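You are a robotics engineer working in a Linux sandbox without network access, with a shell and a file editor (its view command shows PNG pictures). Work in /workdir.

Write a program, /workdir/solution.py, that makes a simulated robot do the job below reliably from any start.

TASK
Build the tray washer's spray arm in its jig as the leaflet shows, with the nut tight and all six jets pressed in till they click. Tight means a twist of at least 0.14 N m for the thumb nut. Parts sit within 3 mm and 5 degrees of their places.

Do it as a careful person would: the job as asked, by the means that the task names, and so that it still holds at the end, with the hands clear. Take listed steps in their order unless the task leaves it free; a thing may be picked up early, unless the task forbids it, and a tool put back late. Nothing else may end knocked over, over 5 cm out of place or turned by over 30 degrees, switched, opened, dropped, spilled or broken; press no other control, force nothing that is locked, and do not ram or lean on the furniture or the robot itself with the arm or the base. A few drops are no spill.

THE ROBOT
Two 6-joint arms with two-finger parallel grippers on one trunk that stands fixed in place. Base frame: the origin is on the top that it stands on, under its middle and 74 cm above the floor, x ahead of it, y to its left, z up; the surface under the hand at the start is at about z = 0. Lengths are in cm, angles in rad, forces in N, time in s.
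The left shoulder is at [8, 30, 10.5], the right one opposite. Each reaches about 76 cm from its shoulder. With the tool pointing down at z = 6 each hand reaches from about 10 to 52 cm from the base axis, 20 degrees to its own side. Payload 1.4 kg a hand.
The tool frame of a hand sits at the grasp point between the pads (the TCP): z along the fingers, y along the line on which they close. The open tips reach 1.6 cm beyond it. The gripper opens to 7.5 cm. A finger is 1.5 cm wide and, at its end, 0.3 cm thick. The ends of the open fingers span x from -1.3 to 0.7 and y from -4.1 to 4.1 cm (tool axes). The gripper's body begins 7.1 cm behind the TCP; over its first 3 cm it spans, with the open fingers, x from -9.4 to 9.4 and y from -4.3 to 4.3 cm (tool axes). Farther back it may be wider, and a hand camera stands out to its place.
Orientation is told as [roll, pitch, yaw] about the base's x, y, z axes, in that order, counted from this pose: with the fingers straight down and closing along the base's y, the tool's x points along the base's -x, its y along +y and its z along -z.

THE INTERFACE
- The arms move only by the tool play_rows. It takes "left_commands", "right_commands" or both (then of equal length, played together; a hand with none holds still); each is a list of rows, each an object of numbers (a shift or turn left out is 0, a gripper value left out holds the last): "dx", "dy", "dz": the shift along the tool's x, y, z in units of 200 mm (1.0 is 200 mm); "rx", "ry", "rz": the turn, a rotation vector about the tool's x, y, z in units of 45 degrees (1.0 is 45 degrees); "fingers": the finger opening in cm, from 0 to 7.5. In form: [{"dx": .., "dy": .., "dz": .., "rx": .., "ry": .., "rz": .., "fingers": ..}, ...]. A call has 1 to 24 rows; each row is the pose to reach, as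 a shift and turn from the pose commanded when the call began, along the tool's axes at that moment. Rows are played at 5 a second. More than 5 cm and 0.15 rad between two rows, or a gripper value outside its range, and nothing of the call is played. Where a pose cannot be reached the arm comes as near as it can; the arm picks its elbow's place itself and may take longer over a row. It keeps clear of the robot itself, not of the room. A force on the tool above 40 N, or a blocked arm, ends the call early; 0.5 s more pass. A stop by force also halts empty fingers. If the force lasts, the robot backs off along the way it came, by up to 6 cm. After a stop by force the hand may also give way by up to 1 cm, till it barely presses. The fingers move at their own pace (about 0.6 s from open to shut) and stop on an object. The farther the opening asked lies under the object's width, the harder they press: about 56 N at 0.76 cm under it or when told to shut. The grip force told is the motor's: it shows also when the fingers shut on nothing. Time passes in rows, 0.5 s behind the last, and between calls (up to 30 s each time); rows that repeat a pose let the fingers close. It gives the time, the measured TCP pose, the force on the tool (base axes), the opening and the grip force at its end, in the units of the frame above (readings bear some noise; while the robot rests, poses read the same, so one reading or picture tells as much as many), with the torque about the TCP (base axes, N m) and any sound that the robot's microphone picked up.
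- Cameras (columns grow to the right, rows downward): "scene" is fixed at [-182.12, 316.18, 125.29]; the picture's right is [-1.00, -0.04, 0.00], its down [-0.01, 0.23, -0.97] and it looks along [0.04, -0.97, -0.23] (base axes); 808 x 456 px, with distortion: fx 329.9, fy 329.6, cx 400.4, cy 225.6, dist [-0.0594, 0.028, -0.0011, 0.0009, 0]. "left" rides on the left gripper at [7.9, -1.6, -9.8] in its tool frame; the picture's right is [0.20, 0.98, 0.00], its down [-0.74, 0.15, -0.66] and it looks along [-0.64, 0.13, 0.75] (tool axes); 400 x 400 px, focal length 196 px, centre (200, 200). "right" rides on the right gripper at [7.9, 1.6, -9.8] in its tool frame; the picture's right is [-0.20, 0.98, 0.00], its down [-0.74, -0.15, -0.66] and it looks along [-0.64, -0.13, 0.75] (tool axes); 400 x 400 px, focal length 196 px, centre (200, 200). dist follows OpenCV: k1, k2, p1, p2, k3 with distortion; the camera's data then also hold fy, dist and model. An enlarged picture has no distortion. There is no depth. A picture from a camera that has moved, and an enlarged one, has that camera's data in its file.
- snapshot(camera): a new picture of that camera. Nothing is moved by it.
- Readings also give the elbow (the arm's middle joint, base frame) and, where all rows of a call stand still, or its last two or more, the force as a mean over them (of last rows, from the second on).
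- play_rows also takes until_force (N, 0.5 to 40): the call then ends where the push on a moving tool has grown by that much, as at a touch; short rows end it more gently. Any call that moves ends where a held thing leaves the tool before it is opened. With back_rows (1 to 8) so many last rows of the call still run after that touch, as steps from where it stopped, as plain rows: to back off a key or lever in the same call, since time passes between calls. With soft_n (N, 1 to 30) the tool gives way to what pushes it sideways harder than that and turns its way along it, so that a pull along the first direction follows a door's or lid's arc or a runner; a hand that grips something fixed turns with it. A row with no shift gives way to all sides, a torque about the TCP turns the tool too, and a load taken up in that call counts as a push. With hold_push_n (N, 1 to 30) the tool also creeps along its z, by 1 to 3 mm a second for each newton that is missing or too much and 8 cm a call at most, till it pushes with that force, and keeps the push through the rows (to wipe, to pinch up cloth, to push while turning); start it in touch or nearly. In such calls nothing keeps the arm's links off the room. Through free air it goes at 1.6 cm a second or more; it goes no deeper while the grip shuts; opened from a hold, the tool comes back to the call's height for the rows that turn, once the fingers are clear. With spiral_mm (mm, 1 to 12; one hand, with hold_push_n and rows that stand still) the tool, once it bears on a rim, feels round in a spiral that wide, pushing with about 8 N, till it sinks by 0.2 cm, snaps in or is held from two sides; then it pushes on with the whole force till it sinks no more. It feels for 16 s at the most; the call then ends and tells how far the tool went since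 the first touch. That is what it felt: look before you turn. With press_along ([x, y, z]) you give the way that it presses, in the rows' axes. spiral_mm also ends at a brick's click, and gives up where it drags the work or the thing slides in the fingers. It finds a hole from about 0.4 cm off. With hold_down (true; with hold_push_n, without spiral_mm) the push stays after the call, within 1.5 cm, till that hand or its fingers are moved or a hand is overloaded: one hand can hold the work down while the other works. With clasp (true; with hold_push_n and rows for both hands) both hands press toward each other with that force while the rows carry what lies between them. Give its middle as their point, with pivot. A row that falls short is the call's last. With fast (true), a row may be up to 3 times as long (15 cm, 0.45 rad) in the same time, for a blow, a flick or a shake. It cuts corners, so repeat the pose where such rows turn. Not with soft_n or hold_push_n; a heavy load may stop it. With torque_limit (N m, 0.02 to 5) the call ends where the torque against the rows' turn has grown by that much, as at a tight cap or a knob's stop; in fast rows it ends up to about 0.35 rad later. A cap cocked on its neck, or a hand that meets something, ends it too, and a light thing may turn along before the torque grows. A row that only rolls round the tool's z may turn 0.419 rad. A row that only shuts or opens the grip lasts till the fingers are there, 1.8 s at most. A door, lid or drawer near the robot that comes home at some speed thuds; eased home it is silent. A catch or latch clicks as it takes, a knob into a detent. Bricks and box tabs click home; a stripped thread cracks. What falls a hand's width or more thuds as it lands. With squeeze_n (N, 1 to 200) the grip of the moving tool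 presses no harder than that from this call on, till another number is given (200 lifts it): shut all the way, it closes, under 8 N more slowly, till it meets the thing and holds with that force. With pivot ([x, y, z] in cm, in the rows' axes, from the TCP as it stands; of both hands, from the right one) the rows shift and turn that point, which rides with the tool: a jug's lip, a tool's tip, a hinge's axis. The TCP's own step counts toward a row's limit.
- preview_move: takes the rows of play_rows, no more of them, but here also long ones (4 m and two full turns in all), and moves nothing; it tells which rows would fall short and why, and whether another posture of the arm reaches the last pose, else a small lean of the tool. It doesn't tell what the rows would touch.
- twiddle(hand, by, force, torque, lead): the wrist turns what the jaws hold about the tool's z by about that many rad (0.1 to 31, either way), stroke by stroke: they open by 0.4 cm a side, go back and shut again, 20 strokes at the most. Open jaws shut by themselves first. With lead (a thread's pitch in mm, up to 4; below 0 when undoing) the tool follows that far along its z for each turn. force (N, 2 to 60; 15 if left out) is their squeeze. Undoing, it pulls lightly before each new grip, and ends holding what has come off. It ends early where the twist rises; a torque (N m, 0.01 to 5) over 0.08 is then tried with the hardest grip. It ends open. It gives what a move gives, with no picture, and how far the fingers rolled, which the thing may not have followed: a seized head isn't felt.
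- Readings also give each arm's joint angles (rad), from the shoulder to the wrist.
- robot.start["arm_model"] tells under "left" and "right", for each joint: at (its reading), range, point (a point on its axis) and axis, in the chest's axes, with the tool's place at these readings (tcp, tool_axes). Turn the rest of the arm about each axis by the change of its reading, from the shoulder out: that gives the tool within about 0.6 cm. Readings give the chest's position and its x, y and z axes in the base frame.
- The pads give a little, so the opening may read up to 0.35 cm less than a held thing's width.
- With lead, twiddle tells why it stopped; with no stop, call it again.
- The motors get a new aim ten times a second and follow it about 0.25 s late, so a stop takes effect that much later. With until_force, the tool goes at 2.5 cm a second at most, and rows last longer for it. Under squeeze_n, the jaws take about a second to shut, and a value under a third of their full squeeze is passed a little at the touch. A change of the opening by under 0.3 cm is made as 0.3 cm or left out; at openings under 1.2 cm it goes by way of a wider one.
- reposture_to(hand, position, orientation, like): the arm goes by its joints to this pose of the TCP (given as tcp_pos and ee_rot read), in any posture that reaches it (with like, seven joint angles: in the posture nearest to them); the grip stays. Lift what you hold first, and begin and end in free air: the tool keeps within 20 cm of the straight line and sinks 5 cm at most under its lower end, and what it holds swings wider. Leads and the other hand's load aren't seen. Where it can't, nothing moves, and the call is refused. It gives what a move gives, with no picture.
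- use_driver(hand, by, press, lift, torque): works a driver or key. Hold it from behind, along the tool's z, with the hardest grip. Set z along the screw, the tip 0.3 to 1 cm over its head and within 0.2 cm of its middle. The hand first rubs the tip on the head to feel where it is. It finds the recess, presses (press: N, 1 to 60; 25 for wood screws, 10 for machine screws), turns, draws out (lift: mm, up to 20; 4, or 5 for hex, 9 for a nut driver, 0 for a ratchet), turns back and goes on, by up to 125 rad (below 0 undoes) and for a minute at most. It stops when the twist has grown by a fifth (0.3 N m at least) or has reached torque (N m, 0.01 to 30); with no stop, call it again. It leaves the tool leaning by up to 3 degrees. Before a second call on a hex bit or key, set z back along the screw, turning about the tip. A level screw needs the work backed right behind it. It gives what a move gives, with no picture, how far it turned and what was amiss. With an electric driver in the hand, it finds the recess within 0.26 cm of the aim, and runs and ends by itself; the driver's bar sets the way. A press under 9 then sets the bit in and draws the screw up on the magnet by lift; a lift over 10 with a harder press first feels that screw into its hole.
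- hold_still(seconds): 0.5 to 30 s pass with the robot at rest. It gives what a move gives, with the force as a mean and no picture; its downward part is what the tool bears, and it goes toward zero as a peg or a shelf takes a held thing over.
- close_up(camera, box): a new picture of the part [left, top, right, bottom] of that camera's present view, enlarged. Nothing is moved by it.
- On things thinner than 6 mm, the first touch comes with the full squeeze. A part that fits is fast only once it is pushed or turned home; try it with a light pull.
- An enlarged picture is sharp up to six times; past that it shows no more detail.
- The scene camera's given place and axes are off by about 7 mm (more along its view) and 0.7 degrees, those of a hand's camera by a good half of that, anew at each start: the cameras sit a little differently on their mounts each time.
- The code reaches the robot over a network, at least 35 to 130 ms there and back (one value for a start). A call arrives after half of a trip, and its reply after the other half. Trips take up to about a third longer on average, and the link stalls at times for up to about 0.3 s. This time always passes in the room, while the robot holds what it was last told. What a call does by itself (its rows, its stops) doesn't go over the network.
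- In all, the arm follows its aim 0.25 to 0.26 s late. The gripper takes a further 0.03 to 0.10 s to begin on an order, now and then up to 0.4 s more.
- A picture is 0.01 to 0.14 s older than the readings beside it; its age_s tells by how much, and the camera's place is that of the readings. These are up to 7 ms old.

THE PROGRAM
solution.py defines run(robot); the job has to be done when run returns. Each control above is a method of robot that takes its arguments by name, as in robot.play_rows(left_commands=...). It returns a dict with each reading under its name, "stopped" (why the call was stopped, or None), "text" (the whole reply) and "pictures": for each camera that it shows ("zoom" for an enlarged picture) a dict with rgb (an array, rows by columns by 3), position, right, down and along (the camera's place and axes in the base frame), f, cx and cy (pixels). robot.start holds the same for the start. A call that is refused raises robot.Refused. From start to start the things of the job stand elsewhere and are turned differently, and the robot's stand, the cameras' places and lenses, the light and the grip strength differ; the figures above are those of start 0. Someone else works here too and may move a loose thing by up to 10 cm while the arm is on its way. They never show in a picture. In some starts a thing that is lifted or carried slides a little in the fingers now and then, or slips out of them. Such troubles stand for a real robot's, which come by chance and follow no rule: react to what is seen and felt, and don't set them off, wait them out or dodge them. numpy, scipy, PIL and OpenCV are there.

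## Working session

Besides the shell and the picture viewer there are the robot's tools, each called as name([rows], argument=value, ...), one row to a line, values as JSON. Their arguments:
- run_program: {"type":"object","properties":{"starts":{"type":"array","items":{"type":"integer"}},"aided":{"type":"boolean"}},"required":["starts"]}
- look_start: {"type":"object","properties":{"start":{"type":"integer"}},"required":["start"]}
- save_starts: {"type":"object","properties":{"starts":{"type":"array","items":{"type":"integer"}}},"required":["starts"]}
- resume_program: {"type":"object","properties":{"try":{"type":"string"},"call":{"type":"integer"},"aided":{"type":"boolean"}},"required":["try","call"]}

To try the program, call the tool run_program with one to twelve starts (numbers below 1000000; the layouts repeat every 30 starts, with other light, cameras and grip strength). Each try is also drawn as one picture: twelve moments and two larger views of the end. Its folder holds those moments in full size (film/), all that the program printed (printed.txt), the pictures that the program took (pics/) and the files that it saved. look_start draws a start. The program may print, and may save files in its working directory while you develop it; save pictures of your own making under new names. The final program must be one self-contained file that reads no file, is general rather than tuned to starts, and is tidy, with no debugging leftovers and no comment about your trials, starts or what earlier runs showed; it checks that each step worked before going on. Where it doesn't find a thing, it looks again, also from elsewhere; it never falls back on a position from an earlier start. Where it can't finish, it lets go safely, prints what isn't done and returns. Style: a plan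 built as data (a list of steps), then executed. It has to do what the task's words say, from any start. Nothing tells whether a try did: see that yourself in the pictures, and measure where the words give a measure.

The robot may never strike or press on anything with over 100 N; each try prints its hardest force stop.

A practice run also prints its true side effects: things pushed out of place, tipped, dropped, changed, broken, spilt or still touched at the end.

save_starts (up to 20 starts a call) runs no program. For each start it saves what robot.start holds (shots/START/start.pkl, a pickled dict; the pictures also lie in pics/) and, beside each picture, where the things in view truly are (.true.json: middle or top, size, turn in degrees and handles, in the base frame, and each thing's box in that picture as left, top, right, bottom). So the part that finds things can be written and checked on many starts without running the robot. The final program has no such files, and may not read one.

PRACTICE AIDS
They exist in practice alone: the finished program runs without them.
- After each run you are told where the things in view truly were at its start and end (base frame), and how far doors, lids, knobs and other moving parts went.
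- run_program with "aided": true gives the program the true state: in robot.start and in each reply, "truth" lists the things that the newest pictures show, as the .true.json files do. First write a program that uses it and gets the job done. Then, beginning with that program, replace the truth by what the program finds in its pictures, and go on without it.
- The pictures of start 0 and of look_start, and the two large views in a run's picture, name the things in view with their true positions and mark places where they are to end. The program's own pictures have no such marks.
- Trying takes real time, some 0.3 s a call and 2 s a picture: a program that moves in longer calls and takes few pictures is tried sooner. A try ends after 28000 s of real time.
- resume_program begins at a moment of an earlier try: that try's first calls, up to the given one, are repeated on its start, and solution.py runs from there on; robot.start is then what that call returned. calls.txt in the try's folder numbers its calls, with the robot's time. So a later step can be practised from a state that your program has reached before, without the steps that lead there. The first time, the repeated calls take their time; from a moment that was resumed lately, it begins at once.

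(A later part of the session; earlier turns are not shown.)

resume_program(try="066_start157", call=1256, aided=true)

```text
start 157: the program ran to its end; ended at 1635 s after 4 calls; force stops 0; side effects: none; picture: runs/068_start157/film.png
truly, at the start (base frame, cm): bearing ring middle [40.4, -42.9, 0.6], turned -9.0 degrees; spray tube middle [21.7, -8.4, 1.3], turned -90.0 degrees; end stopper middle [48.6, -35.5, 1.0], turned 52.0 degrees; blue jet middle [35.0, 37.1, 1.0], turned -170.0 degrees; blue jet middle [46.5, 20.4, 1.0], turned 148.0 degrees; red jet middle [38.0, 24.2, 1.1], turned 135.0 degrees; jet holder middle [27.5, 25.0, 1.2], turned -90.0 degrees; leaflet middle [53.9, -8.5, 13.3], turned -88.0 degrees
truly, at the end (base frame, cm): brass axle middle [32.5, -6.0, 4.6], turned 90.0 degrees; bearing ring middle [32.5, -6.0, 3.2], turned 78.0 degrees; spray tube middle [32.5, -6.1, 5.1], turned -90.0 degrees; end stopper middle [32.4, -23.3, 5.1], turned -90.0 degrees; end stopper middle [32.6, 11.1, 5.1], turned 90.0 degrees; thumb nut middle [32.5, -6.0, 7.3], turned 23.0 degrees; blue jet middle [32.5, -11.6, 6.9], turned -173.0 degrees; blue jet middle [32.4, -16.6, 6.9], turned -104.0 degrees; blue jet middle [32.5, -0.6, 6.9], turned -173.0 degrees; blue jet middle [32.6, 4.4, 6.9], turned 134.0 degrees; red jet middle [32.6, 10.1, 6.4], turned 105.0 degrees; red jet middle [32.4, -22.3, 6.4], turned 123.0 degrees; jet holder middle [27.5, 25.0, 1.2], turned -90.0 degrees; leaflet middle [55.2, -8.3, 13.3], turned -90.0 degrees
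12 parts: end stopper along -17.2 aside 0.1 z 5.1 tilt 1; red jet along -16.2 aside 0.1 z 6.4 tilt 0; blue jet along -10.5 aside 0.1 z 6.9 tilt 0; blue jet along -5.5 aside 0.0 z 6.9 tilt 0; bearing ring along -0.1 aside 0.0 z 3.2 tilt 0; brass axle along -0.1 aside 0.0 z 4.6 tilt 0; thumb nut along -0.1 aside 0.0 z 7.3 tilt 0; spray tube along 0.0 aside 0.0 z 5.1 tilt 0; blue jet along 5.5 aside 0.0 z 6.9 tilt 0; blue jet along 10.5 aside 0.1 z 6.9 tilt 0; red jet along 16.2 aside 0.1 z 6.4 tilt 1; end stopper along 17.2 aside 0.1 z 5.1 tilt 1
```

```bash
cd /workdir && cp dev/final_v14.py solution.py && cat dev/mont.py; F=""; for d in runs/066_*; do f=$(ls $d/pics/*.png | grep -v zoom | sort -t/ -k4 -V | tail -1); F="$F $f"; done; echo $F; python dev/mont.py 4 400 $F
```

```text
import sys
from PIL import Image, ImageDraw
def mont(files,out,cols=3,size=None):
    ims=[Image.open(f).convert('RGB') for f in files]
    if size: ims=[i.resize((size,int(size*i.height/i.width)),Image.LANCZOS) for i in ims]
    w=max(i.width for i in ims); h=max(i.height for i in ims)
    cols=min(cols,len(ims))
    M=Image.new('RGB',(w*cols,h*((len(ims)+cols-1)//cols)))
    for k,(i,f) in enumerate(zip(ims,files)):
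        ImageDraw.Draw(i).text((2,2),f.split('/')[-1][:-4],fill=(255,0,255))
        M.paste(i,(w*(k%cols),h*(k//cols)))
    M.save(out)
if __name__=='__main__':
    mont(sys.argv[3:],'/tmp/m.png',int(sys.argv[1]),int(sys.argv[2]) or None)
runs/066_start148/pics/1189_right.png runs/066_start149/pics/1130_left.png runs/066_start151/pics/1032_right.png runs/066_start152/pics/1083_left.png runs/066_start154/pics/1167_right.png runs/066_start155/pics/1234_left.png runs/066_start156/pics/1080_right.png runs/066_start157/pics/1288_right.png runs/066_start158/pics/1145_left.png runs/066_start159/pics/1110_left.png runs/066_start160/pics/1010_right.png runs/066_start221/pics/1206_left.png
```

View /tmp/m.png

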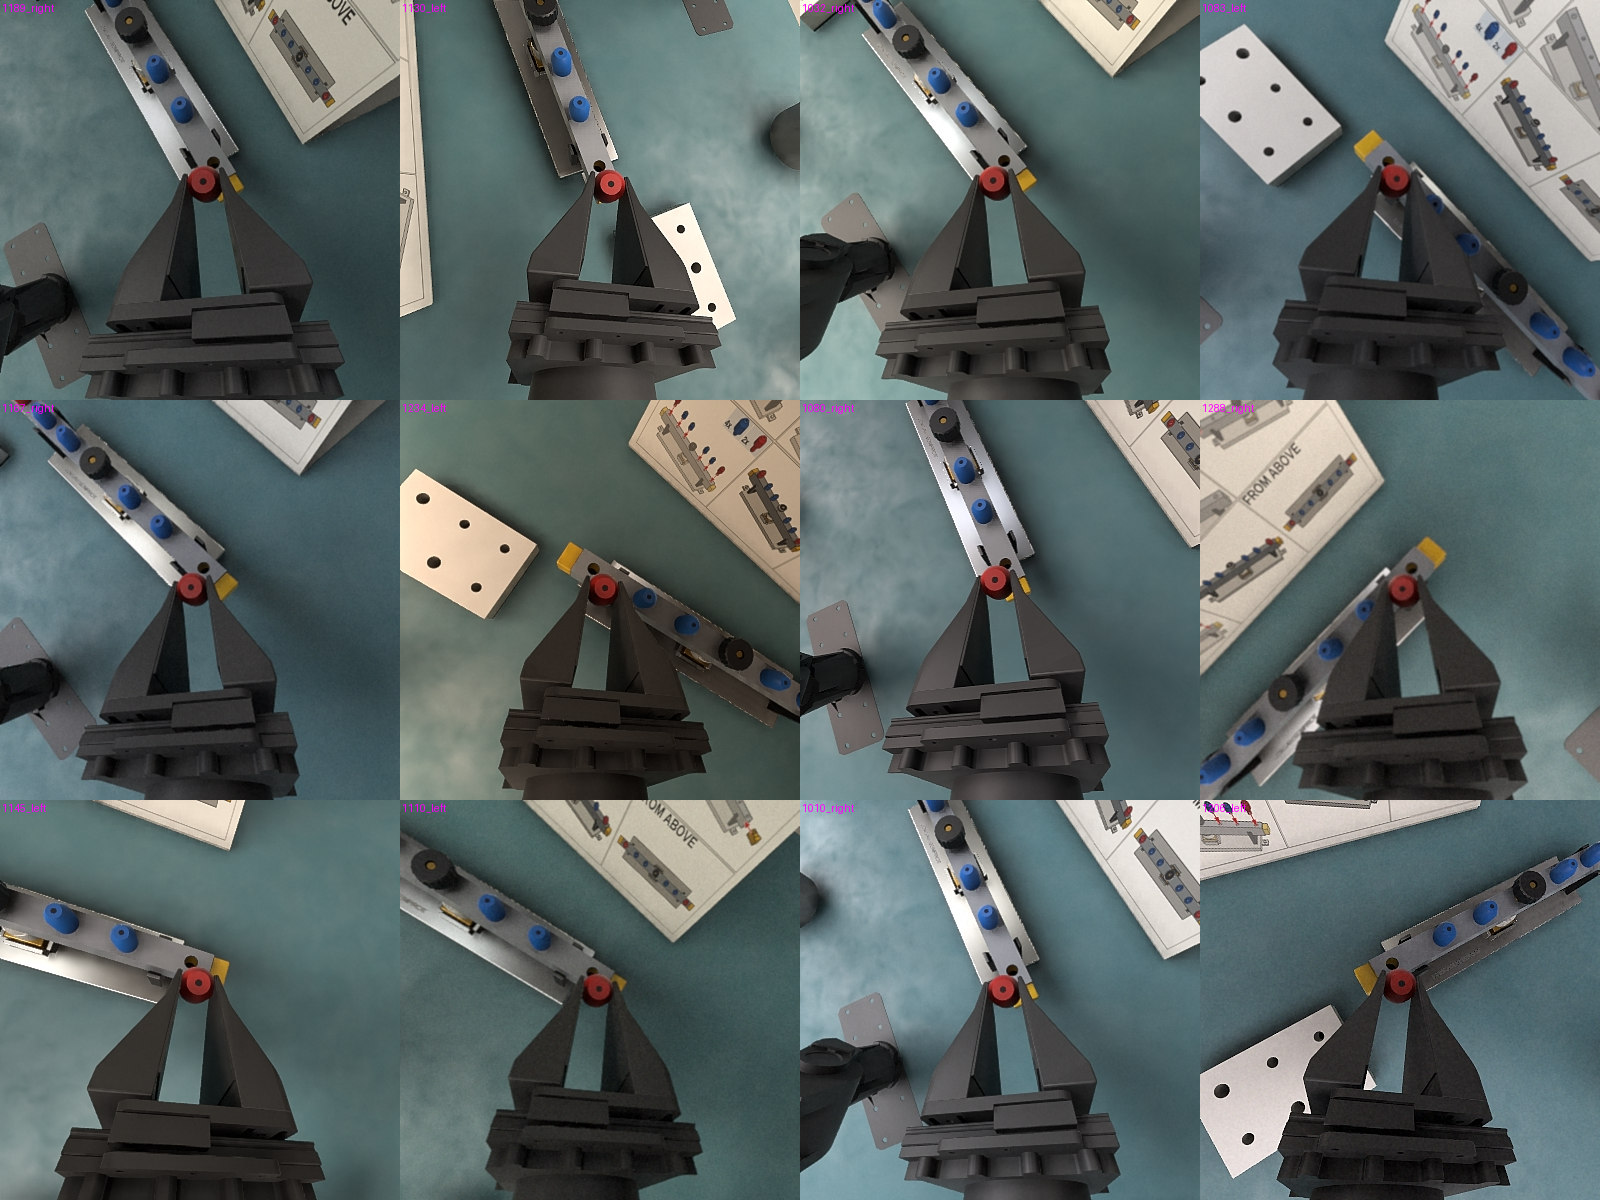

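```bash
cd /workdir && cp dev/endcheck.py solution.py
```

```text
(no output)
```

resume_program(try="066_start156", call=1052, aided=true)

```text
start 156: the program ran to its end; ended at 1316 s after 4 calls; force stops 0; side effects: none; picture: runs/069_start156/film.png
truly, at the start (base frame, cm): bearing ring middle [45.4, -44.2, 0.6], turned 113.0 degrees; spray tube middle [23.2, -22.8, 1.3], turned -71.0 degrees; end stopper middle [51.8, 29.1, 1.0], turned -17.0 degrees; thumb nut middle [41.4, -28.3, 0.8], turned 26.0 degrees; blue jet middle [34.1, -15.2, 2.1], turned -132.0 degrees; red jet middle [45.6, -8.5, 1.1], turned -79.0 degrees; red jet middle [37.7, 20.6, 1.1], turned 177.0 degrees; jet holder middle [27.5, 20.0, 1.2], turned -90.0 degrees; leaflet middle [61.2, -11.2, 13.3], turned -86.0 degrees
truly, at the end (base frame, cm): brass axle middle [32.5, -11.0, 4.6], turned -90.0 degrees; bearing ring middle [32.5, -11.0, 3.2], turned 157.0 degrees; spray tube middle [32.5, -10.9, 5.1], turned 90.0 degrees; end stopper middle [32.4, 6.3, 5.1], turned 90.0 degrees; end stopper middle [32.5, -28.2, 5.1], turned -90.0 degrees; thumb nut middle [32.5, -11.0, 7.3], turned -81.0 degrees; blue jet middle [32.5, -21.4, 6.9], turned 144.0 degrees; blue jet middle [32.5, -16.4, 6.9], turned 151.0 degrees; blue jet middle [32.5, -0.4, 6.9], turned -90.0 degrees; blue jet middle [32.5, -5.4, 6.9], turned -126.0 degrees; red jet middle [32.5, -27.1, 6.4], turned -119.0 degrees; red jet middle [32.4, 5.3, 6.4], turned -159.0 degrees; jet holder middle [27.5, 20.0, 1.2], turned -90.0 degrees; leaflet middle [61.2, -11.2, 13.3], turned -86.0 degrees
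12 parts: end stopper along -17.3 aside 0.0 z 5.1 tilt 1; red jet along -16.2 aside 0.0 z 6.4 tilt 0; blue jet along -10.5 aside 0.0 z 6.9 tilt 0; blue jet along -5.5 aside 0.0 z 6.9 tilt 0; bearing ring along -0.1 aside 0.0 z 3.2 tilt 0; brass axle along -0.1 aside 0.0 z 4.6 tilt 0; thumb nut along -0.1 aside 0.0 z 7.3 tilt 0; spray tube along 0.0 aside 0.0 z 5.1 tilt 0; blue jet along 5.5 aside 0.0 z 6.9 tilt 0; blue jet along 10.5 aside 0.0 z 6.9 tilt 0; red jet along 16.2 aside 0.1 z 6.4 tilt 0; end stopper along 17.2 aside 0.1 z 5.1 tilt 0
```

resume_program(try="066_start160", call=985, aided=true)

```text
start 160: the program ran to its end; ended at 1350 s after 4 calls; force stops 0; side effects: none; picture: runs/070_start160/film.png
truly, at the start (base frame, cm): brass axle middle [41.0, -43.3, 3.4], turned 73.0 degrees; spray tube middle [18.2, -11.6, 1.3], turned -90.0 degrees; thumb nut middle [36.8, -21.4, 0.8], turned -9.0 degrees; blue jet middle [36.7, 20.3, 1.0], turned 135.0 degrees; jet holder middle [22.5, 20.0, 1.2], turned -90.0 degrees; leaflet middle [53.2, -10.6, 13.3], turned -87.0 degrees
truly, at the end (base frame, cm): brass axle middle [27.5, -10.9, 4.6], turned 90.0 degrees; bearing ring middle [27.5, -10.9, 3.2], turned 148.0 degrees; spray tube middle [27.5, -10.9, 5.1], turned -90.0 degrees; end stopper middle [27.5, 6.3, 5.1], turned 90.0 degrees; end stopper middle [27.6, -28.1, 5.1], turned -89.0 degrees; thumb nut middle [27.5, -10.9, 7.3], turned -71.0 degrees; blue jet middle [27.5, -16.4, 6.9], turned -82.0 degrees; blue jet middle [27.5, -0.4, 6.9], turned 84.0 degrees; blue jet middle [27.5, -5.4, 7.0], turned -174.0 degrees; blue jet middle [27.6, -21.4, 7.0], turned 180.0 degrees; red jet middle [27.5, 5.3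, 6.4], turned 37.0 degrees; red jet middle [27.6, -27.1, 6.4], turned -105.0 degrees; jet holder middle [22.5, 20.0, 1.2], turned -90.0 degrees; leaflet middle [53.2, -10.6, 13.3], turned -87.0 degrees
12 parts: end stopper along -17.2 aside 0.0 z 5.1 tilt 0; red jet along -16.2 aside 0.0 z 6.4 tilt 0; blue jet along -10.5 aside 0.0 z 6.9 tilt 0; blue jet along -5.5 aside 0.0 z 7.0 tilt 0; bearing ring along 0.0 aside 0.0 z 3.2 tilt 0; brass axle along 0.0 aside 0.0 z 4.6 tilt 0; spray tube along 0.0 aside 0.0 z 5.1 tilt 0; thumb nut along 0.0 aside 0.0 z 7.3 tilt 0; blue jet along 5.5 aside 0.0 z 6.9 tilt 0; blue jet along 10.5 aside 0.1 z 7.0 tilt 0; red jet along 16.2 aside 0.1 z 6.4 tilt 0; end stopper along 17.2 aside 0.1 z 5.1 tilt 0
```

resume_program(try="066_start154", call=1137, aided=true)

```text
start 154: the program ran to its end; ended at 1447 s after 4 calls; force stops 0; side effects: none; picture: runs/071_start154/film.png
truly, at the start (base frame, cm): brass axle middle [41.1, -35.1, 3.4], turned -12.0 degrees; spray tube middle [18.9, -50.1, 1.3], turned -1.0 degrees; end stopper middle [42.3, -20.7, 1.0], turned 114.0 degrees; leaflet middle [61.1, -15.7, 13.3], turned -95.0 degrees; jet holder middle [19.7, 9.6, 1.2], turned -90.0 degrees
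truly, at the end (base frame, cm): brass axle middle [32.5, -20.9, 4.6], turned 0.0 degrees; bearing ring middle [32.5, -21.0, 3.2], turned -129.0 degrees; spray tube middle [32.5, -20.9, 5.1], turned 90.0 degrees; end stopper middle [32.4, -3.7, 5.1], turned 90.0 degrees; end stopper middle [32.6, -38.1, 5.1], turned -90.0 degrees; thumb nut middle [32.5, -20.9, 7.3], turned -120.0 degrees; blue jet middle [32.5, -15.4, 6.9], turned 104.0 degrees; blue jet middle [32.4, -10.4, 6.9], turned 174.0 degrees; blue jet middle [32.5, -31.4, 7.0], turned -132.0 degrees; blue jet middle [32.5, -26.4, 6.9], turned 168.0 degrees; red jet middle [32.6, -37.1, 6.4], turned -40.0 degrees; red jet middle [32.4, -4.7, 6.4], turned 167.0 degrees; jet holder middle [19.7, 9.6, 1.2], turned -90.0 degrees; leaflet middle [61.1, -15.7, 13.3], turned -95.0 degrees
12 parts: end stopper along -17.2 aside 0.1 z 5.1 tilt 0; red jet along -16.2 aside 0.1 z 6.4 tilt 1; blue jet along -10.5 aside 0.0 z 7.0 tilt 0; blue jet along -5.5 aside 0.0 z 6.9 tilt 0; bearing ring along -0.1 aside 0.0 z 3.2 tilt 0; brass axle along 0.0 aside 0.0 z 4.6 tilt 0; spray tube along 0.0 aside 0.0 z 5.1 tilt 0; thumb nut along 0.0 aside 0.0 z 7.3 tilt 0; blue jet along 5.5 aside 0.0 z 6.9 tilt 0; blue jet along 10.5 aside 0.1 z 6.9 tilt 0; red jet along 16.2 aside 0.1 z 6.4 tilt 0; end stopper along 17.2 aside 0.1 z 5.1 tilt 0
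```

resume_program(try="066_start151", call=1003, aided=true)

```text
start 151: the program ran to its end; ended at 1282 s after 4 calls; force stops 0; side effects: none; picture: runs/072_start151/film.png
truly, at the start (base frame, cm): brass axle middle [26.3, -36.0, 3.4], turned 103.0 degrees; spray tube middle [36.2, -17.4, 1.3], turned 90.0 degrees; end stopper middle [33.8, -43.6, 1.0], turned -4.0 degrees; blue jet middle [39.7, 14.4, 1.0], turned 19.0 degrees; jet holder middle [22.5, 15.0, 1.2], turned -90.0 degrees; leaflet middle [55.9, -10.0, 13.3], turned -93.0 degrees
truly, at the end (base frame, cm): brass axle middle [27.5, -16.0, 4.6], turned 180.0 degrees; bearing ring middle [27.5, -16.1, 3.2], turned 29.0 degrees; spray tube middle [27.5, -16.0, 5.1], turned 90.0 degrees; end stopper middle [27.5, -33.2, 5.1], turned -90.0 degrees; end stopper middle [27.5, 1.2, 5.1], turned 90.0 degrees; thumb nut middle [27.5, -16.0, 7.3], turned -171.0 degrees; blue jet middle [27.5, -26.5, 7.0], turned -137.0 degrees; blue jet middle [27.5, -5.5, 6.9], turned 73.0 degrees; blue jet middle [27.5, -21.5, 6.9], turned 170.0 degrees; blue jet middle [27.5, -10.5, 6.9], turned 67.0 degrees; red jet middle [27.5, 0.2, 6.4], turned 67.0 degrees; red jet middle [27.5, -32.2, 6.4], turned -138.0 degrees; jet holder middle [22.5, 15.0, 1.2], turned -90.0 degrees; leaflet middle [55.9, -10.0, 13.3], turned -93.0 degrees
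12 parts: end stopper along -17.2 aside 0.0 z 5.1 tilt 1; red jet along -16.2 aside 0.0 z 6.4 tilt 1; blue jet along -10.5 aside 0.0 z 7.0 tilt 1; blue jet along -5.5 aside 0.0 z 6.9 tilt 0; bearing ring along -0.1 aside 0.0 z 3.2 tilt 0; brass axle along 0.0 aside 0.0 z 4.6 tilt 0; spray tube along 0.0 aside 0.0 z 5.1 tilt 0; thumb nut along 0.0 aside 0.0 z 7.3 tilt 0; blue jet along 5.5 aside 0.0 z 6.9 tilt 0; blue jet along 10.5 aside 0.0 z 6.9 tilt 1; red jet along 16.2 aside 0.0 z 6.4 tilt 0; end stopper along 17.2 aside 0.0 z 5.1 tilt 1
```

```bash
cd /workdir && cp dev/final_v14.py solution.py
```

```text
(no output)
```

```bash
cd /workdir && cmp solution.py dev/final_v14.py && cmp solution.py runs/066_start148/solution.py && echo "solution.py is the tried version"; ls runs | tail -7
```

```text
solution.py is the tried version
066_start221
067_start157
068_start157
069_start156
070_start160
071_start154
072_start151
```

```bash
cd /workdir && cp dev/endcheck.py solution.py
```

```text
(no output)
```

resume_program(try="066_start148", call=1156, aided=true)

```text
start 148: the program ran to its end; ended at 1558 s after 4 calls; force stops 0; side effects: none; picture: runs/073_start148/film.png
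truly, at the start (base frame, cm): bearing ring middle [40.3, -34.4, 0.6], turned -50.0 degrees; spray tube middle [38.8, -11.8, 1.3], turned 86.0 degrees; end stopper middle [44.5, 30.2, 1.0], turned -66.0 degrees; blue jet middle [30.4, 33.3, 1.0], turned -121.0 degrees; red jet middle [37.6, 30.4, 1.1], turned -84.0 degrees; jet holder middle [27.5, 20.0, 1.2], turned -90.0 degrees; leaflet middle [54.1, -8.6, 13.3], turned -94.0 degrees
truly, at the end (base frame, cm): brass axle middle [32.5, -11.0, 4.6], turned 0.0 degrees; bearing ring middle [32.5, -11.0, 3.2], turned 112.0 degrees; spray tube middle [32.5, -10.9, 5.1], turned 90.0 degrees; end stopper middle [32.5, 6.3, 5.1], turned 90.0 degrees; end stopper middle [32.6, -28.1, 5.1], turned -90.0 degrees; thumb nut middle [32.5, -11.0, 7.3], turned -82.0 degrees; blue jet middle [32.5, -0.4, 6.9], turned -165.0 degrees; blue jet middle [32.5, -5.4, 6.9], turned 134.0 degrees; blue jet middle [32.6, -21.4, 6.9], turned 150.0 degrees; blue jet middle [32.5, -16.4, 6.9], turned 149.0 degrees; red jet middle [32.6, -27.1, 6.4], turned 52.0 degrees; red jet middle [32.5, 5.3, 6.4], turned 77.0 degrees; jet holder middle [27.5, 20.0, 1.2], turned -90.0 degrees; leaflet middle [54.1, -8.6, 13.3], turned -94.0 degrees
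12 parts: end stopper along -17.2 aside 0.1 z 5.1 tilt 1; red jet along -16.2 aside 0.1 z 6.4 tilt 0; blue jet along -10.5 aside 0.1 z 6.9 tilt 0; blue jet along -5.5 aside 0.0 z 6.9 tilt 0; bearing ring along -0.1 aside 0.0 z 3.2 tilt 0; brass axle along -0.1 aside 0.0 z 4.6 tilt 0; thumb nut along -0.1 aside 0.0 z 7.3 tilt 0; spray tube along 0.0 aside 0.0 z 5.1 tilt 0; blue jet along 5.5 aside 0.0 z 6.9 tilt 0; blue jet along 10.5 aside 0.0 z 6.9 tilt 0; red jet along 16.2 aside 0.0 z 6.4 tilt 0; end stopper along 17.2 aside 0.0 z 5.1 tilt 1
```

resume_program(try="066_start149", call=1133, aided=true)

```text
start 149: the program ran to its end; ended at 1416 s after 4 calls; force stops 0; side effects: none; picture: runs/074_start149/film.png
truly, at the start (base frame, cm): brass axle middle [36.8, -40.5, 3.4], turned -108.0 degrees; spray tube middle [24.5, -19.3, 1.3], turned -96.0 degrees; end stopper middle [52.3, 6.6, 1.0], turned -151.0 degrees; leaflet middle [58.6, -20.3, 13.3], turned -103.0 degrees; jet holder middle [27.5, 10.0, 1.2], turned -90.0 degrees
truly, at the end (base frame, cm): brass axle middle [32.5, -21.0, 4.6], turned -90.0 degrees; bearing ring middle [32.5, -21.1, 3.2], turned -17.0 degrees; spray tube middle [32.5, -21.1, 5.1], turned 90.0 degrees; end stopper middle [32.5, -3.8, 5.1], turned 90.0 degrees; end stopper middle [32.5, -38.3, 5.1], turned -90.0 degrees; thumb nut middle [32.5, -21.0, 7.3], turned 69.0 degrees; blue jet middle [32.5, -26.6, 6.9], turned 157.0 degrees; blue jet middle [32.5, -15.6, 6.9], turned 142.0 degrees; blue jet middle [32.5, -10.6, 6.9], turned -164.0 degrees; blue jet middle [32.5, -31.6, 7.0], turned -120.0 degrees; red jet middle [32.5, -37.3, 6.5], turned -148.0 degrees; red jet middle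 [32.5, -4.9, 6.4], turned 62.0 degrees; leaflet middle [58.6, -20.3, 13.3], turned -103.0 degrees; jet holder middle [27.5, 10.0, 1.2], turned -90.0 degrees
12 parts: end stopper along -17.2 aside 0.0 z 5.1 tilt 1; red jet along -16.2 aside 0.0 z 6.5 tilt 0; blue jet along -10.5 aside 0.0 z 7.0 tilt 0; blue jet along -5.5 aside 0.0 z 6.9 tilt 0; bearing ring along 0.0 aside 0.0 z 3.2 tilt 0; spray tube along 0.0 aside 0.0 z 5.1 tilt 0; brass axle along 0.1 aside 0.0 z 4.6 tilt 0; thumb nut along 0.1 aside 0.0 z 7.3 tilt 0; blue jet along 5.5 aside 0.0 z 6.9 tilt 0; blue jet along 10.5 aside 0.0 z 6.9 tilt 0; red jet along 16.2 aside 0.0 z 6.4 tilt 0; end stopper along 17.3 aside 0.0 z 5.1 tilt 0
```

resume_program(try="066_start152", call=1059, aided=true)

```text
start 152: the program ran to its end; ended at 1320 s after 4 calls; force stops 0; side effects: none; picture: runs/075_start152/film.png
truly, at the start (base frame, cm): bearing ring middle [36.5, -14.9, 0.6], turned 74.0 degrees; spray tube middle [24.4, 1.6, 1.3], turned -83.0 degrees; end stopper middle [35.3, -21.3, 1.0], turned -50.0 degrees; blue jet middle [31.8, 23.5, 1.0], turned -159.0 degrees; blue jet middle [36.3, 34.7, 1.0], turned 101.0 degrees; blue jet middle [37.9, 41.7, 1.0], turned 126.0 degrees; jet holder middle [27.5, 35.0, 1.2], turned -90.0 degrees; leaflet middle [55.2, 12.5, 13.3], turned -89.0 degrees
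truly, at the end (base frame, cm): brass axle middle [32.5, 4.0, 4.6], turned 90.0 degrees; bearing ring middle [32.6, 4.0, 3.2], turned -78.0 degrees; spray tube middle [32.5, 4.0, 5.1], turned -90.0 degrees; end stopper middle [32.6, 21.2, 5.1], turned 90.0 degrees; end stopper middle [32.4, -13.2, 5.1], turned -90.0 degrees; thumb nut middle [32.5, 4.0, 7.3], turned 93.0 degrees; blue jet middle [32.5, 9.5, 6.9], turned -129.0 degrees; blue jet middle [32.5, -6.5, 6.9], turned -164.0 degrees; blue jet middle [32.5, -1.5, 6.9], turned -165.0 degrees; blue jet middle [32.5, 14.5, 6.9], turned 166.0 degrees; red jet middle [32.5, 20.2, 6.4], turned -144.0 degrees; red jet middle [32.4, -12.2, 6.5], turned 172.0 degrees; leaflet middle [55.2, 12.5, 13.3], turned -89.0 degrees; jet holder middle [27.5, 35.0, 1.2], turned -90.0 degrees
12 parts: end stopper along -17.2 aside 0.1 z 5.1 tilt 1; red jet along -16.2 aside 0.0 z 6.4 tilt 1; blue jet along -10.5 aside 0.0 z 6.9 tilt 0; blue jet along -5.5 aside 0.0 z 6.9 tilt 0; bearing ring along 0.0 aside 0.1 z 3.2 tilt 0; brass axle along 0.0 aside 0.0 z 4.6 tilt 0; spray tube along 0.0 aside 0.0 z 5.1 tilt 0; thumb nut along 0.0 aside 0.0 z 7.3 tilt 0; blue jet along 5.5 aside 0.0 z 6.9 tilt 0; blue jet along 10.5 aside 0.0 z 6.9 tilt 0; red jet along 16.2 aside 0.1 z 6.5 tilt 0; end stopper along 17.2 aside 0.1 z 5.1 tilt 1
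```

resume_program(try="066_start155", call=1213, aided=true)

```text
start 155: the program ran to its end; ended at 1508 s after 4 calls; force stops 0; side effects: none; picture: runs/076_start155/film.png
truly, at the start (base frame, cm): brass axle middle [37.3, -28.2, 3.4], turned 92.0 degrees; spray tube middle [20.9, -7.3, 1.3], turned -93.0 degrees; end stopper middle [41.4, -17.0, 1.0], turned 18.0 degrees; blue jet middle [45.0, 28.5, 1.0], turned 132.0 degrees; red jet middle [39.8, 27.3, 1.1], turned -110.0 degrees; jet holder middle [27.5, 25.0, 1.2], turned -90.0 degrees; leaflet middle [58.7, -6.5, 13.3], turned -99.0 degrees
truly, at the end (base frame, cm): brass axle middle [32.5, -6.0, 4.6], turned 180.0 degrees; bearing ring middle [32.6, -5.9, 3.2], turned -11.0 degrees; spray tube middle [32.5, -5.9, 5.1], turned -90.0 degrees; end stopper middle [32.5, -23.2, 5.1], turned -90.0 degrees; end stopper middle [32.5, 11.3, 5.1], turned 91.0 degrees; thumb nut middle [32.5, -6.0, 7.3], turned -172.0 degrees; blue jet middle [32.5, -11.4, 6.9], turned 142.0 degrees; blue jet middle [32.5, 4.6, 6.9], turned -158.0 degrees; blue jet middle [32.5, -16.4, 6.9], turned 108.0 degrees; blue jet middle [32.5, -0.4, 6.9], turned -165.0 degrees; red jet middle [32.5, -22.1, 6.5], turned -61.0 degrees; red jet middle [32.5, 10.3, 6.4], turned -158.0 degrees; jet holder middle [27.5, 25.0, 1.2], turned -90.0 degrees; leaflet middle [58.7, -6.5, 13.3], turned -99.0 degrees
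12 parts: end stopper along -17.2 aside 0.0 z 5.1 tilt 1; red jet along -16.2 aside 0.0 z 6.4 tilt 1; blue jet along -10.5 aside 0.0 z 6.9 tilt 0; blue jet along -5.5 aside 0.0 z 6.9 tilt 0; bearing ring along 0.0 aside 0.1 z 3.2 tilt 0; spray tube along 0.0 aside 0.0 z 5.1 tilt 0; brass axle along 0.1 aside 0.0 z 4.6 tilt 0; thumb nut along 0.1 aside 0.0 z 7.3 tilt 0; blue jet along 5.5 aside 0.0 z 6.9 tilt 0; blue jet along 10.5 aside 0.0 z 6.9 tilt 0; red jet along 16.2 aside 0.0 z 6.5 tilt 0; end stopper along 17.3 aside 0.0 z 5.1 tilt 1
```

```bash
cd /workdir && cp dev/final_v14.py solution.py
```

```text
(no output)
```

```bash
cd /workdir && cp dev/endcheck.py solution.py
```

```text
(no output)
```

resume_program(try="066_start158", call=1119, aided=true)

```text
start 158: the program ran to its end; ended at 1520 s after 4 calls; force stops 0; side effects: none; picture: runs/077_start158/film.png
truly, at the start (base frame, cm): brass axle middle [9.7, 4.9, 3.4], turned 171.0 degrees; spray tube middle [16.2, 15.5, 1.3], turned -88.0 degrees; end stopper middle [34.9, -15.1, 1.0], turned 110.0 degrees; thumb nut middle [41.0, -8.6, 0.8], turned 154.0 degrees; blue jet middle [34.0, 18.0, 2.2], turned 22.0 degrees; blue jet middle [45.2, 13.6, 1.0], turned -71.0 degrees; red jet middle [37.7, 25.0, 1.1], turned 137.0 degrees; jet holder middle [27.5, 40.0, 1.2], turned -90.0 degrees; leaflet middle [59.9, 13.1, 13.3], turned -89.0 degrees
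truly, at the end (base frame, cm): brass axle middle [32.5, 8.9, 4.6], turned -90.0 degrees; bearing ring middle [32.5, 9.0, 3.2], turned 151.0 degrees; spray tube middle [32.5, 8.9, 5.1], turned -90.0 degrees; end stopper middle [32.5, 26.1, 5.1], turned 90.0 degrees; thumb nut middle [32.5, 8.9, 7.3], turned 176.0 degrees; blue jet middle [32.5, 19.4, 6.9], turned -120.0 degrees; blue jet middle [32.4, -1.6, 6.9], turned 146.0 degrees; blue jet middle [32.5, 14.4, 6.9], turned 178.0 degrees; blue jet middle [32.5, 3.4, 6.9], turned -135.0 degrees; red jet middle [32.5, 25.1, 6.4], turned -68.0 degrees; red jet middle [32.4, -7.3, 6.5], turned -126.0 degrees; jet holder middle [27.5, 40.0, 1.2], turned -90.0 degrees; leaflet middle [59.9, 13.1, 13.3], turned -89.0 degrees
12 parts: end stopper along -17.2 aside 0.0 z 5.1 tilt 1; red jet along -16.2 aside 0.0 z 6.4 tilt 0; blue jet along -10.5 aside 0.0 z 6.9 tilt 0; blue jet along -5.5 aside 0.0 z 6.9 tilt 0; bearing ring along -0.1 aside 0.0 z 3.2 tilt 0; brass axle along 0.0 aside 0.0 z 4.6 tilt 0; spray tube along 0.0 aside 0.0 z 5.1 tilt 0; thumb nut along 0.0 aside 0.0 z 7.3 tilt 0; blue jet along 5.5 aside 0.0 z 6.9 tilt 0; blue jet along 10.5 aside 0.1 z 6.9 tilt 0; red jet along 16.2 aside 0.1 z 6.5 tilt 1; end stopper along 17.2 aside 0.1 z 5.1 tilt 1
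```

resume_program(try="066_start159", call=1122, aided=true)

```text
start 159: the program ran to its end; ended at 1422 s after 4 calls; force stops 0; side effects: none; picture: runs/078_start159/film.png
truly, at the start (base frame, cm): bearing ring middle [48.9, -15.5, 0.6], turned -132.0 degrees; spray tube middle [20.2, 17.0, 1.3], turned -96.0 degrees; end stopper middle [43.2, 42.6, 1.0], turned -128.0 degrees; blue jet middle [41.1, 26.6, 1.0], turned -94.0 degrees; blue jet middle [41.7, 54.9, 1.0], turned -56.0 degrees; red jet middle [41.5, 49.8, 1.1], turned 16.0 degrees; leaflet middle [57.7, 14.3, 13.3], turned -102.0 degrees; jet holder middle [26.0, 49.5, 1.2], turned -94.0 degrees
truly, at the end (base frame, cm): brass axle middle [32.5, 19.0, 4.6], turned 90.0 degrees; bearing ring middle [32.5, 18.9, 3.2], turned 95.0 degrees; spray tube middle [32.5, 19.0, 5.1], turned 90.0 degrees; end stopper middle [32.4, 36.2, 5.1], turned 90.0 degrees; end stopper middle [32.6, 1.8, 5.1], turned -90.0 degrees; thumb nut middle [32.5, 19.0, 7.3], turned -160.0 degrees; blue jet middle [32.5, 8.5, 6.9], turned 106.0 degrees; blue jet middle [32.5, 13.5, 6.9], turned -151.0 degrees; blue jet middle [32.4, 29.5, 7.0], turned 144.0 degrees; blue jet middle [32.5, 24.5, 6.9], turned -149.0 degrees; red jet middle [32.4, 35.2, 6.5], turned 128.0 degrees; red jet middle [32.6, 2.8, 6.5], turned 177.0 degrees; jet holder middle [26.0, 49.5, 1.2], turned -94.0 degrees; leaflet middle [57.7, 14.3, 13.3], turned -102.0 degrees
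12 parts: end stopper along -17.2 aside 0.1 z 5.1 tilt 1; red jet along -16.2 aside 0.1 z 6.5 tilt 1; blue jet along -10.5 aside 0.0 z 6.9 tilt 0; blue jet along -5.5 aside 0.0 z 6.9 tilt 0; bearing ring along -0.1 aside 0.0 z 3.2 tilt 0; brass axle along 0.0 aside 0.0 z 4.6 tilt 0; spray tube along 0.0 aside 0.0 z 5.1 tilt 0; thumb nut along 0.0 aside 0.0 z 7.3 tilt 0; blue jet along 5.5 aside 0.0 z 6.9 tilt 0; blue jet along 10.5 aside 0.1 z 7.0 tilt 0; red jet along 16.2 aside 0.1 z 6.5 tilt 0; end stopper along 17.2 aside 0.1 z 5.1 tilt 1
```

resume_program(try="066_start221", call=1178, aided=true)

```text
start 221: the program ran to its end; ended at 1512 s after 4 calls; force stops 0; side effects: none; picture: runs/079_start221/film.png
truly, at the start (base frame, cm): spray tube middle [22.4, 26.0, 1.3], turned 31.0 degrees; end stopper middle [33.4, -24.2, 1.0], turned 27.0 degrees; blue jet middle [68.1, 28.0, 1.0], turned 27.0 degrees; blue jet middle [48.0, 46.3, 1.0], turned -30.0 degrees; red jet middle [45.8, 9.0, 1.1], turned 117.0 degrees; red jet middle [65.4, 35.4, 1.1], turned 176.0 degrees; jet holder middle [54.8, 37.1, 1.2], turned -135.0 degrees; leaflet middle [63.9, 0.1, 13.3], turned -141.0 degrees
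truly, at the end (base frame, cm): brass axle middle [36.4, 11.6, 4.6], turned 135.0 degrees; bearing ring middle [36.4, 11.7, 3.2], turned -73.0 degrees; spray tube middle [36.4, 11.7, 5.1], turned -135.0 degrees; end stopper middle [48.6, 23.8, 5.1], turned 45.0 degrees; thumb nut middle [36.4, 11.6, 7.3], turned 29.0 degrees; blue jet middle [32.5, 7.8, 6.9], turned -59.0 degrees; blue jet middle [43.9, 19.1, 6.9], turned 74.0 degrees; blue jet middle [29.0, 4.2, 6.9], turned -159.0 degrees; blue jet middle [40.3, 15.5, 6.9], turned 169.0 degrees; red jet middle [25.0, 0.2, 6.4], turned -43.0 degrees; red jet middle [47.9, 23.1, 6.4], turned -175.0 degrees; jet holder middle [54.8, 37.1, 1.2], turned -135.0 degrees; leaflet middle [63.9, 0.1, 13.3], turned -141.0 degrees
12 parts: end stopper along -17.2 aside 0.1 z 5.1 tilt 1; red jet along -16.2 aside 0.1 z 6.4 tilt 0; blue jet along -10.5 aside 0.1 z 6.9 tilt 0; blue jet along -5.4 aside 0.1 z 6.9 tilt 0; bearing ring along 0.0 aside 0.0 z 3.2 tilt 0; spray tube along 0.0 aside 0.0 z 5.1 tilt 0; brass axle along 0.1 aside 0.1 z 4.6 tilt 0; thumb nut along 0.1 aside 0.1 z 7.3 tilt 0; blue jet along 5.5 aside 0.0 z 6.9 tilt 1; blue jet along 10.5 aside 0.1 z 6.9 tilt 0; red jet along 16.2 aside 0.1 z 6.4 tilt 0; end stopper along 17.3 aside 0.0 z 5.1 tilt 1
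```

```bash
cd /workdir && cp dev/final_v14.py solution.py && cmp solution.py runs/066_start221/solution.py && echo restored && python dev/lint.py; grep -n -i "open(\|pickle\|truth\|say(\|mark(\|imwrite\|debug\|TODO\|start [0-9]\|run [0-9]" solution.py; sed -n 1,30p solution.py; cat runs/066_*/printed.txt | sort | uniq -c
```

```text
restored
[]
"""Builds the tray washer's spray arm in its jig, in the order of the leaflet.

The arms' readings are off by some degrees, so nothing is done by the readings alone: models of
the parts are fitted to the hand cameras' pictures, and one Kalman filter estimates the poses of
the things together with the errors of both arms.  Lengths are in cm, angles in rad.
"""
import collections
import functools
import itertools

import cv2
import numpy as np
from scipy.spatial import ConvexHull

# ------------------------------------------------------------------------------------------------
# Poses (4 x 4 matrices) and shapes
# ------------------------------------------------------------------------------------------------

X, Y, Z = np.eye(3)
PI = np.pi
inv = np.linalg.inv
norm = np.linalg.norm


def pose(position=(0, 0, 0), rotation=np.eye(3)):
    T = np.eye(4)
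    T[:3, :3], T[:3, 3] = rotation, position
    return T


     12 The spray arm is built.
```

```bash
cd /workdir && for d in runs/066_*; do cmp solution.py $d/solution.py || echo DIFFERS $d; done; wc -l solution.py; tail -22 solution.py
```

```text
2586 solution.py
        except (Trouble, fitter.robot.Refused, ArithmeticError, ValueError, cv2.error) as error:
            trouble, shaken = str(error), True
            if fitter.bumps >= MOST_BUMPS:
                break
    return trouble


def run(robot):
    execute(Fitter(robot), PLAN)


def execute(fitter, plan):
    for number, step in enumerate(plan):
        trouble = carry_out(fitter, step)
        if trouble:
            print(f"Stopped, as {trouble}. Not done:", "; ".join(left.words for left in plan[number:]))
            carry_out(fitter, Step("back off", lambda fitter: fitter.recover() or True, (), 2))
            carry_out(fitter, PLAN[-1])
            return
    for kind in fitter.unsure:
        print(f"A {kind} is in its hole, but it may not be all the way home.")
    print("All parts are fitted." if fitter.unsure else "The spray arm is built.")
```

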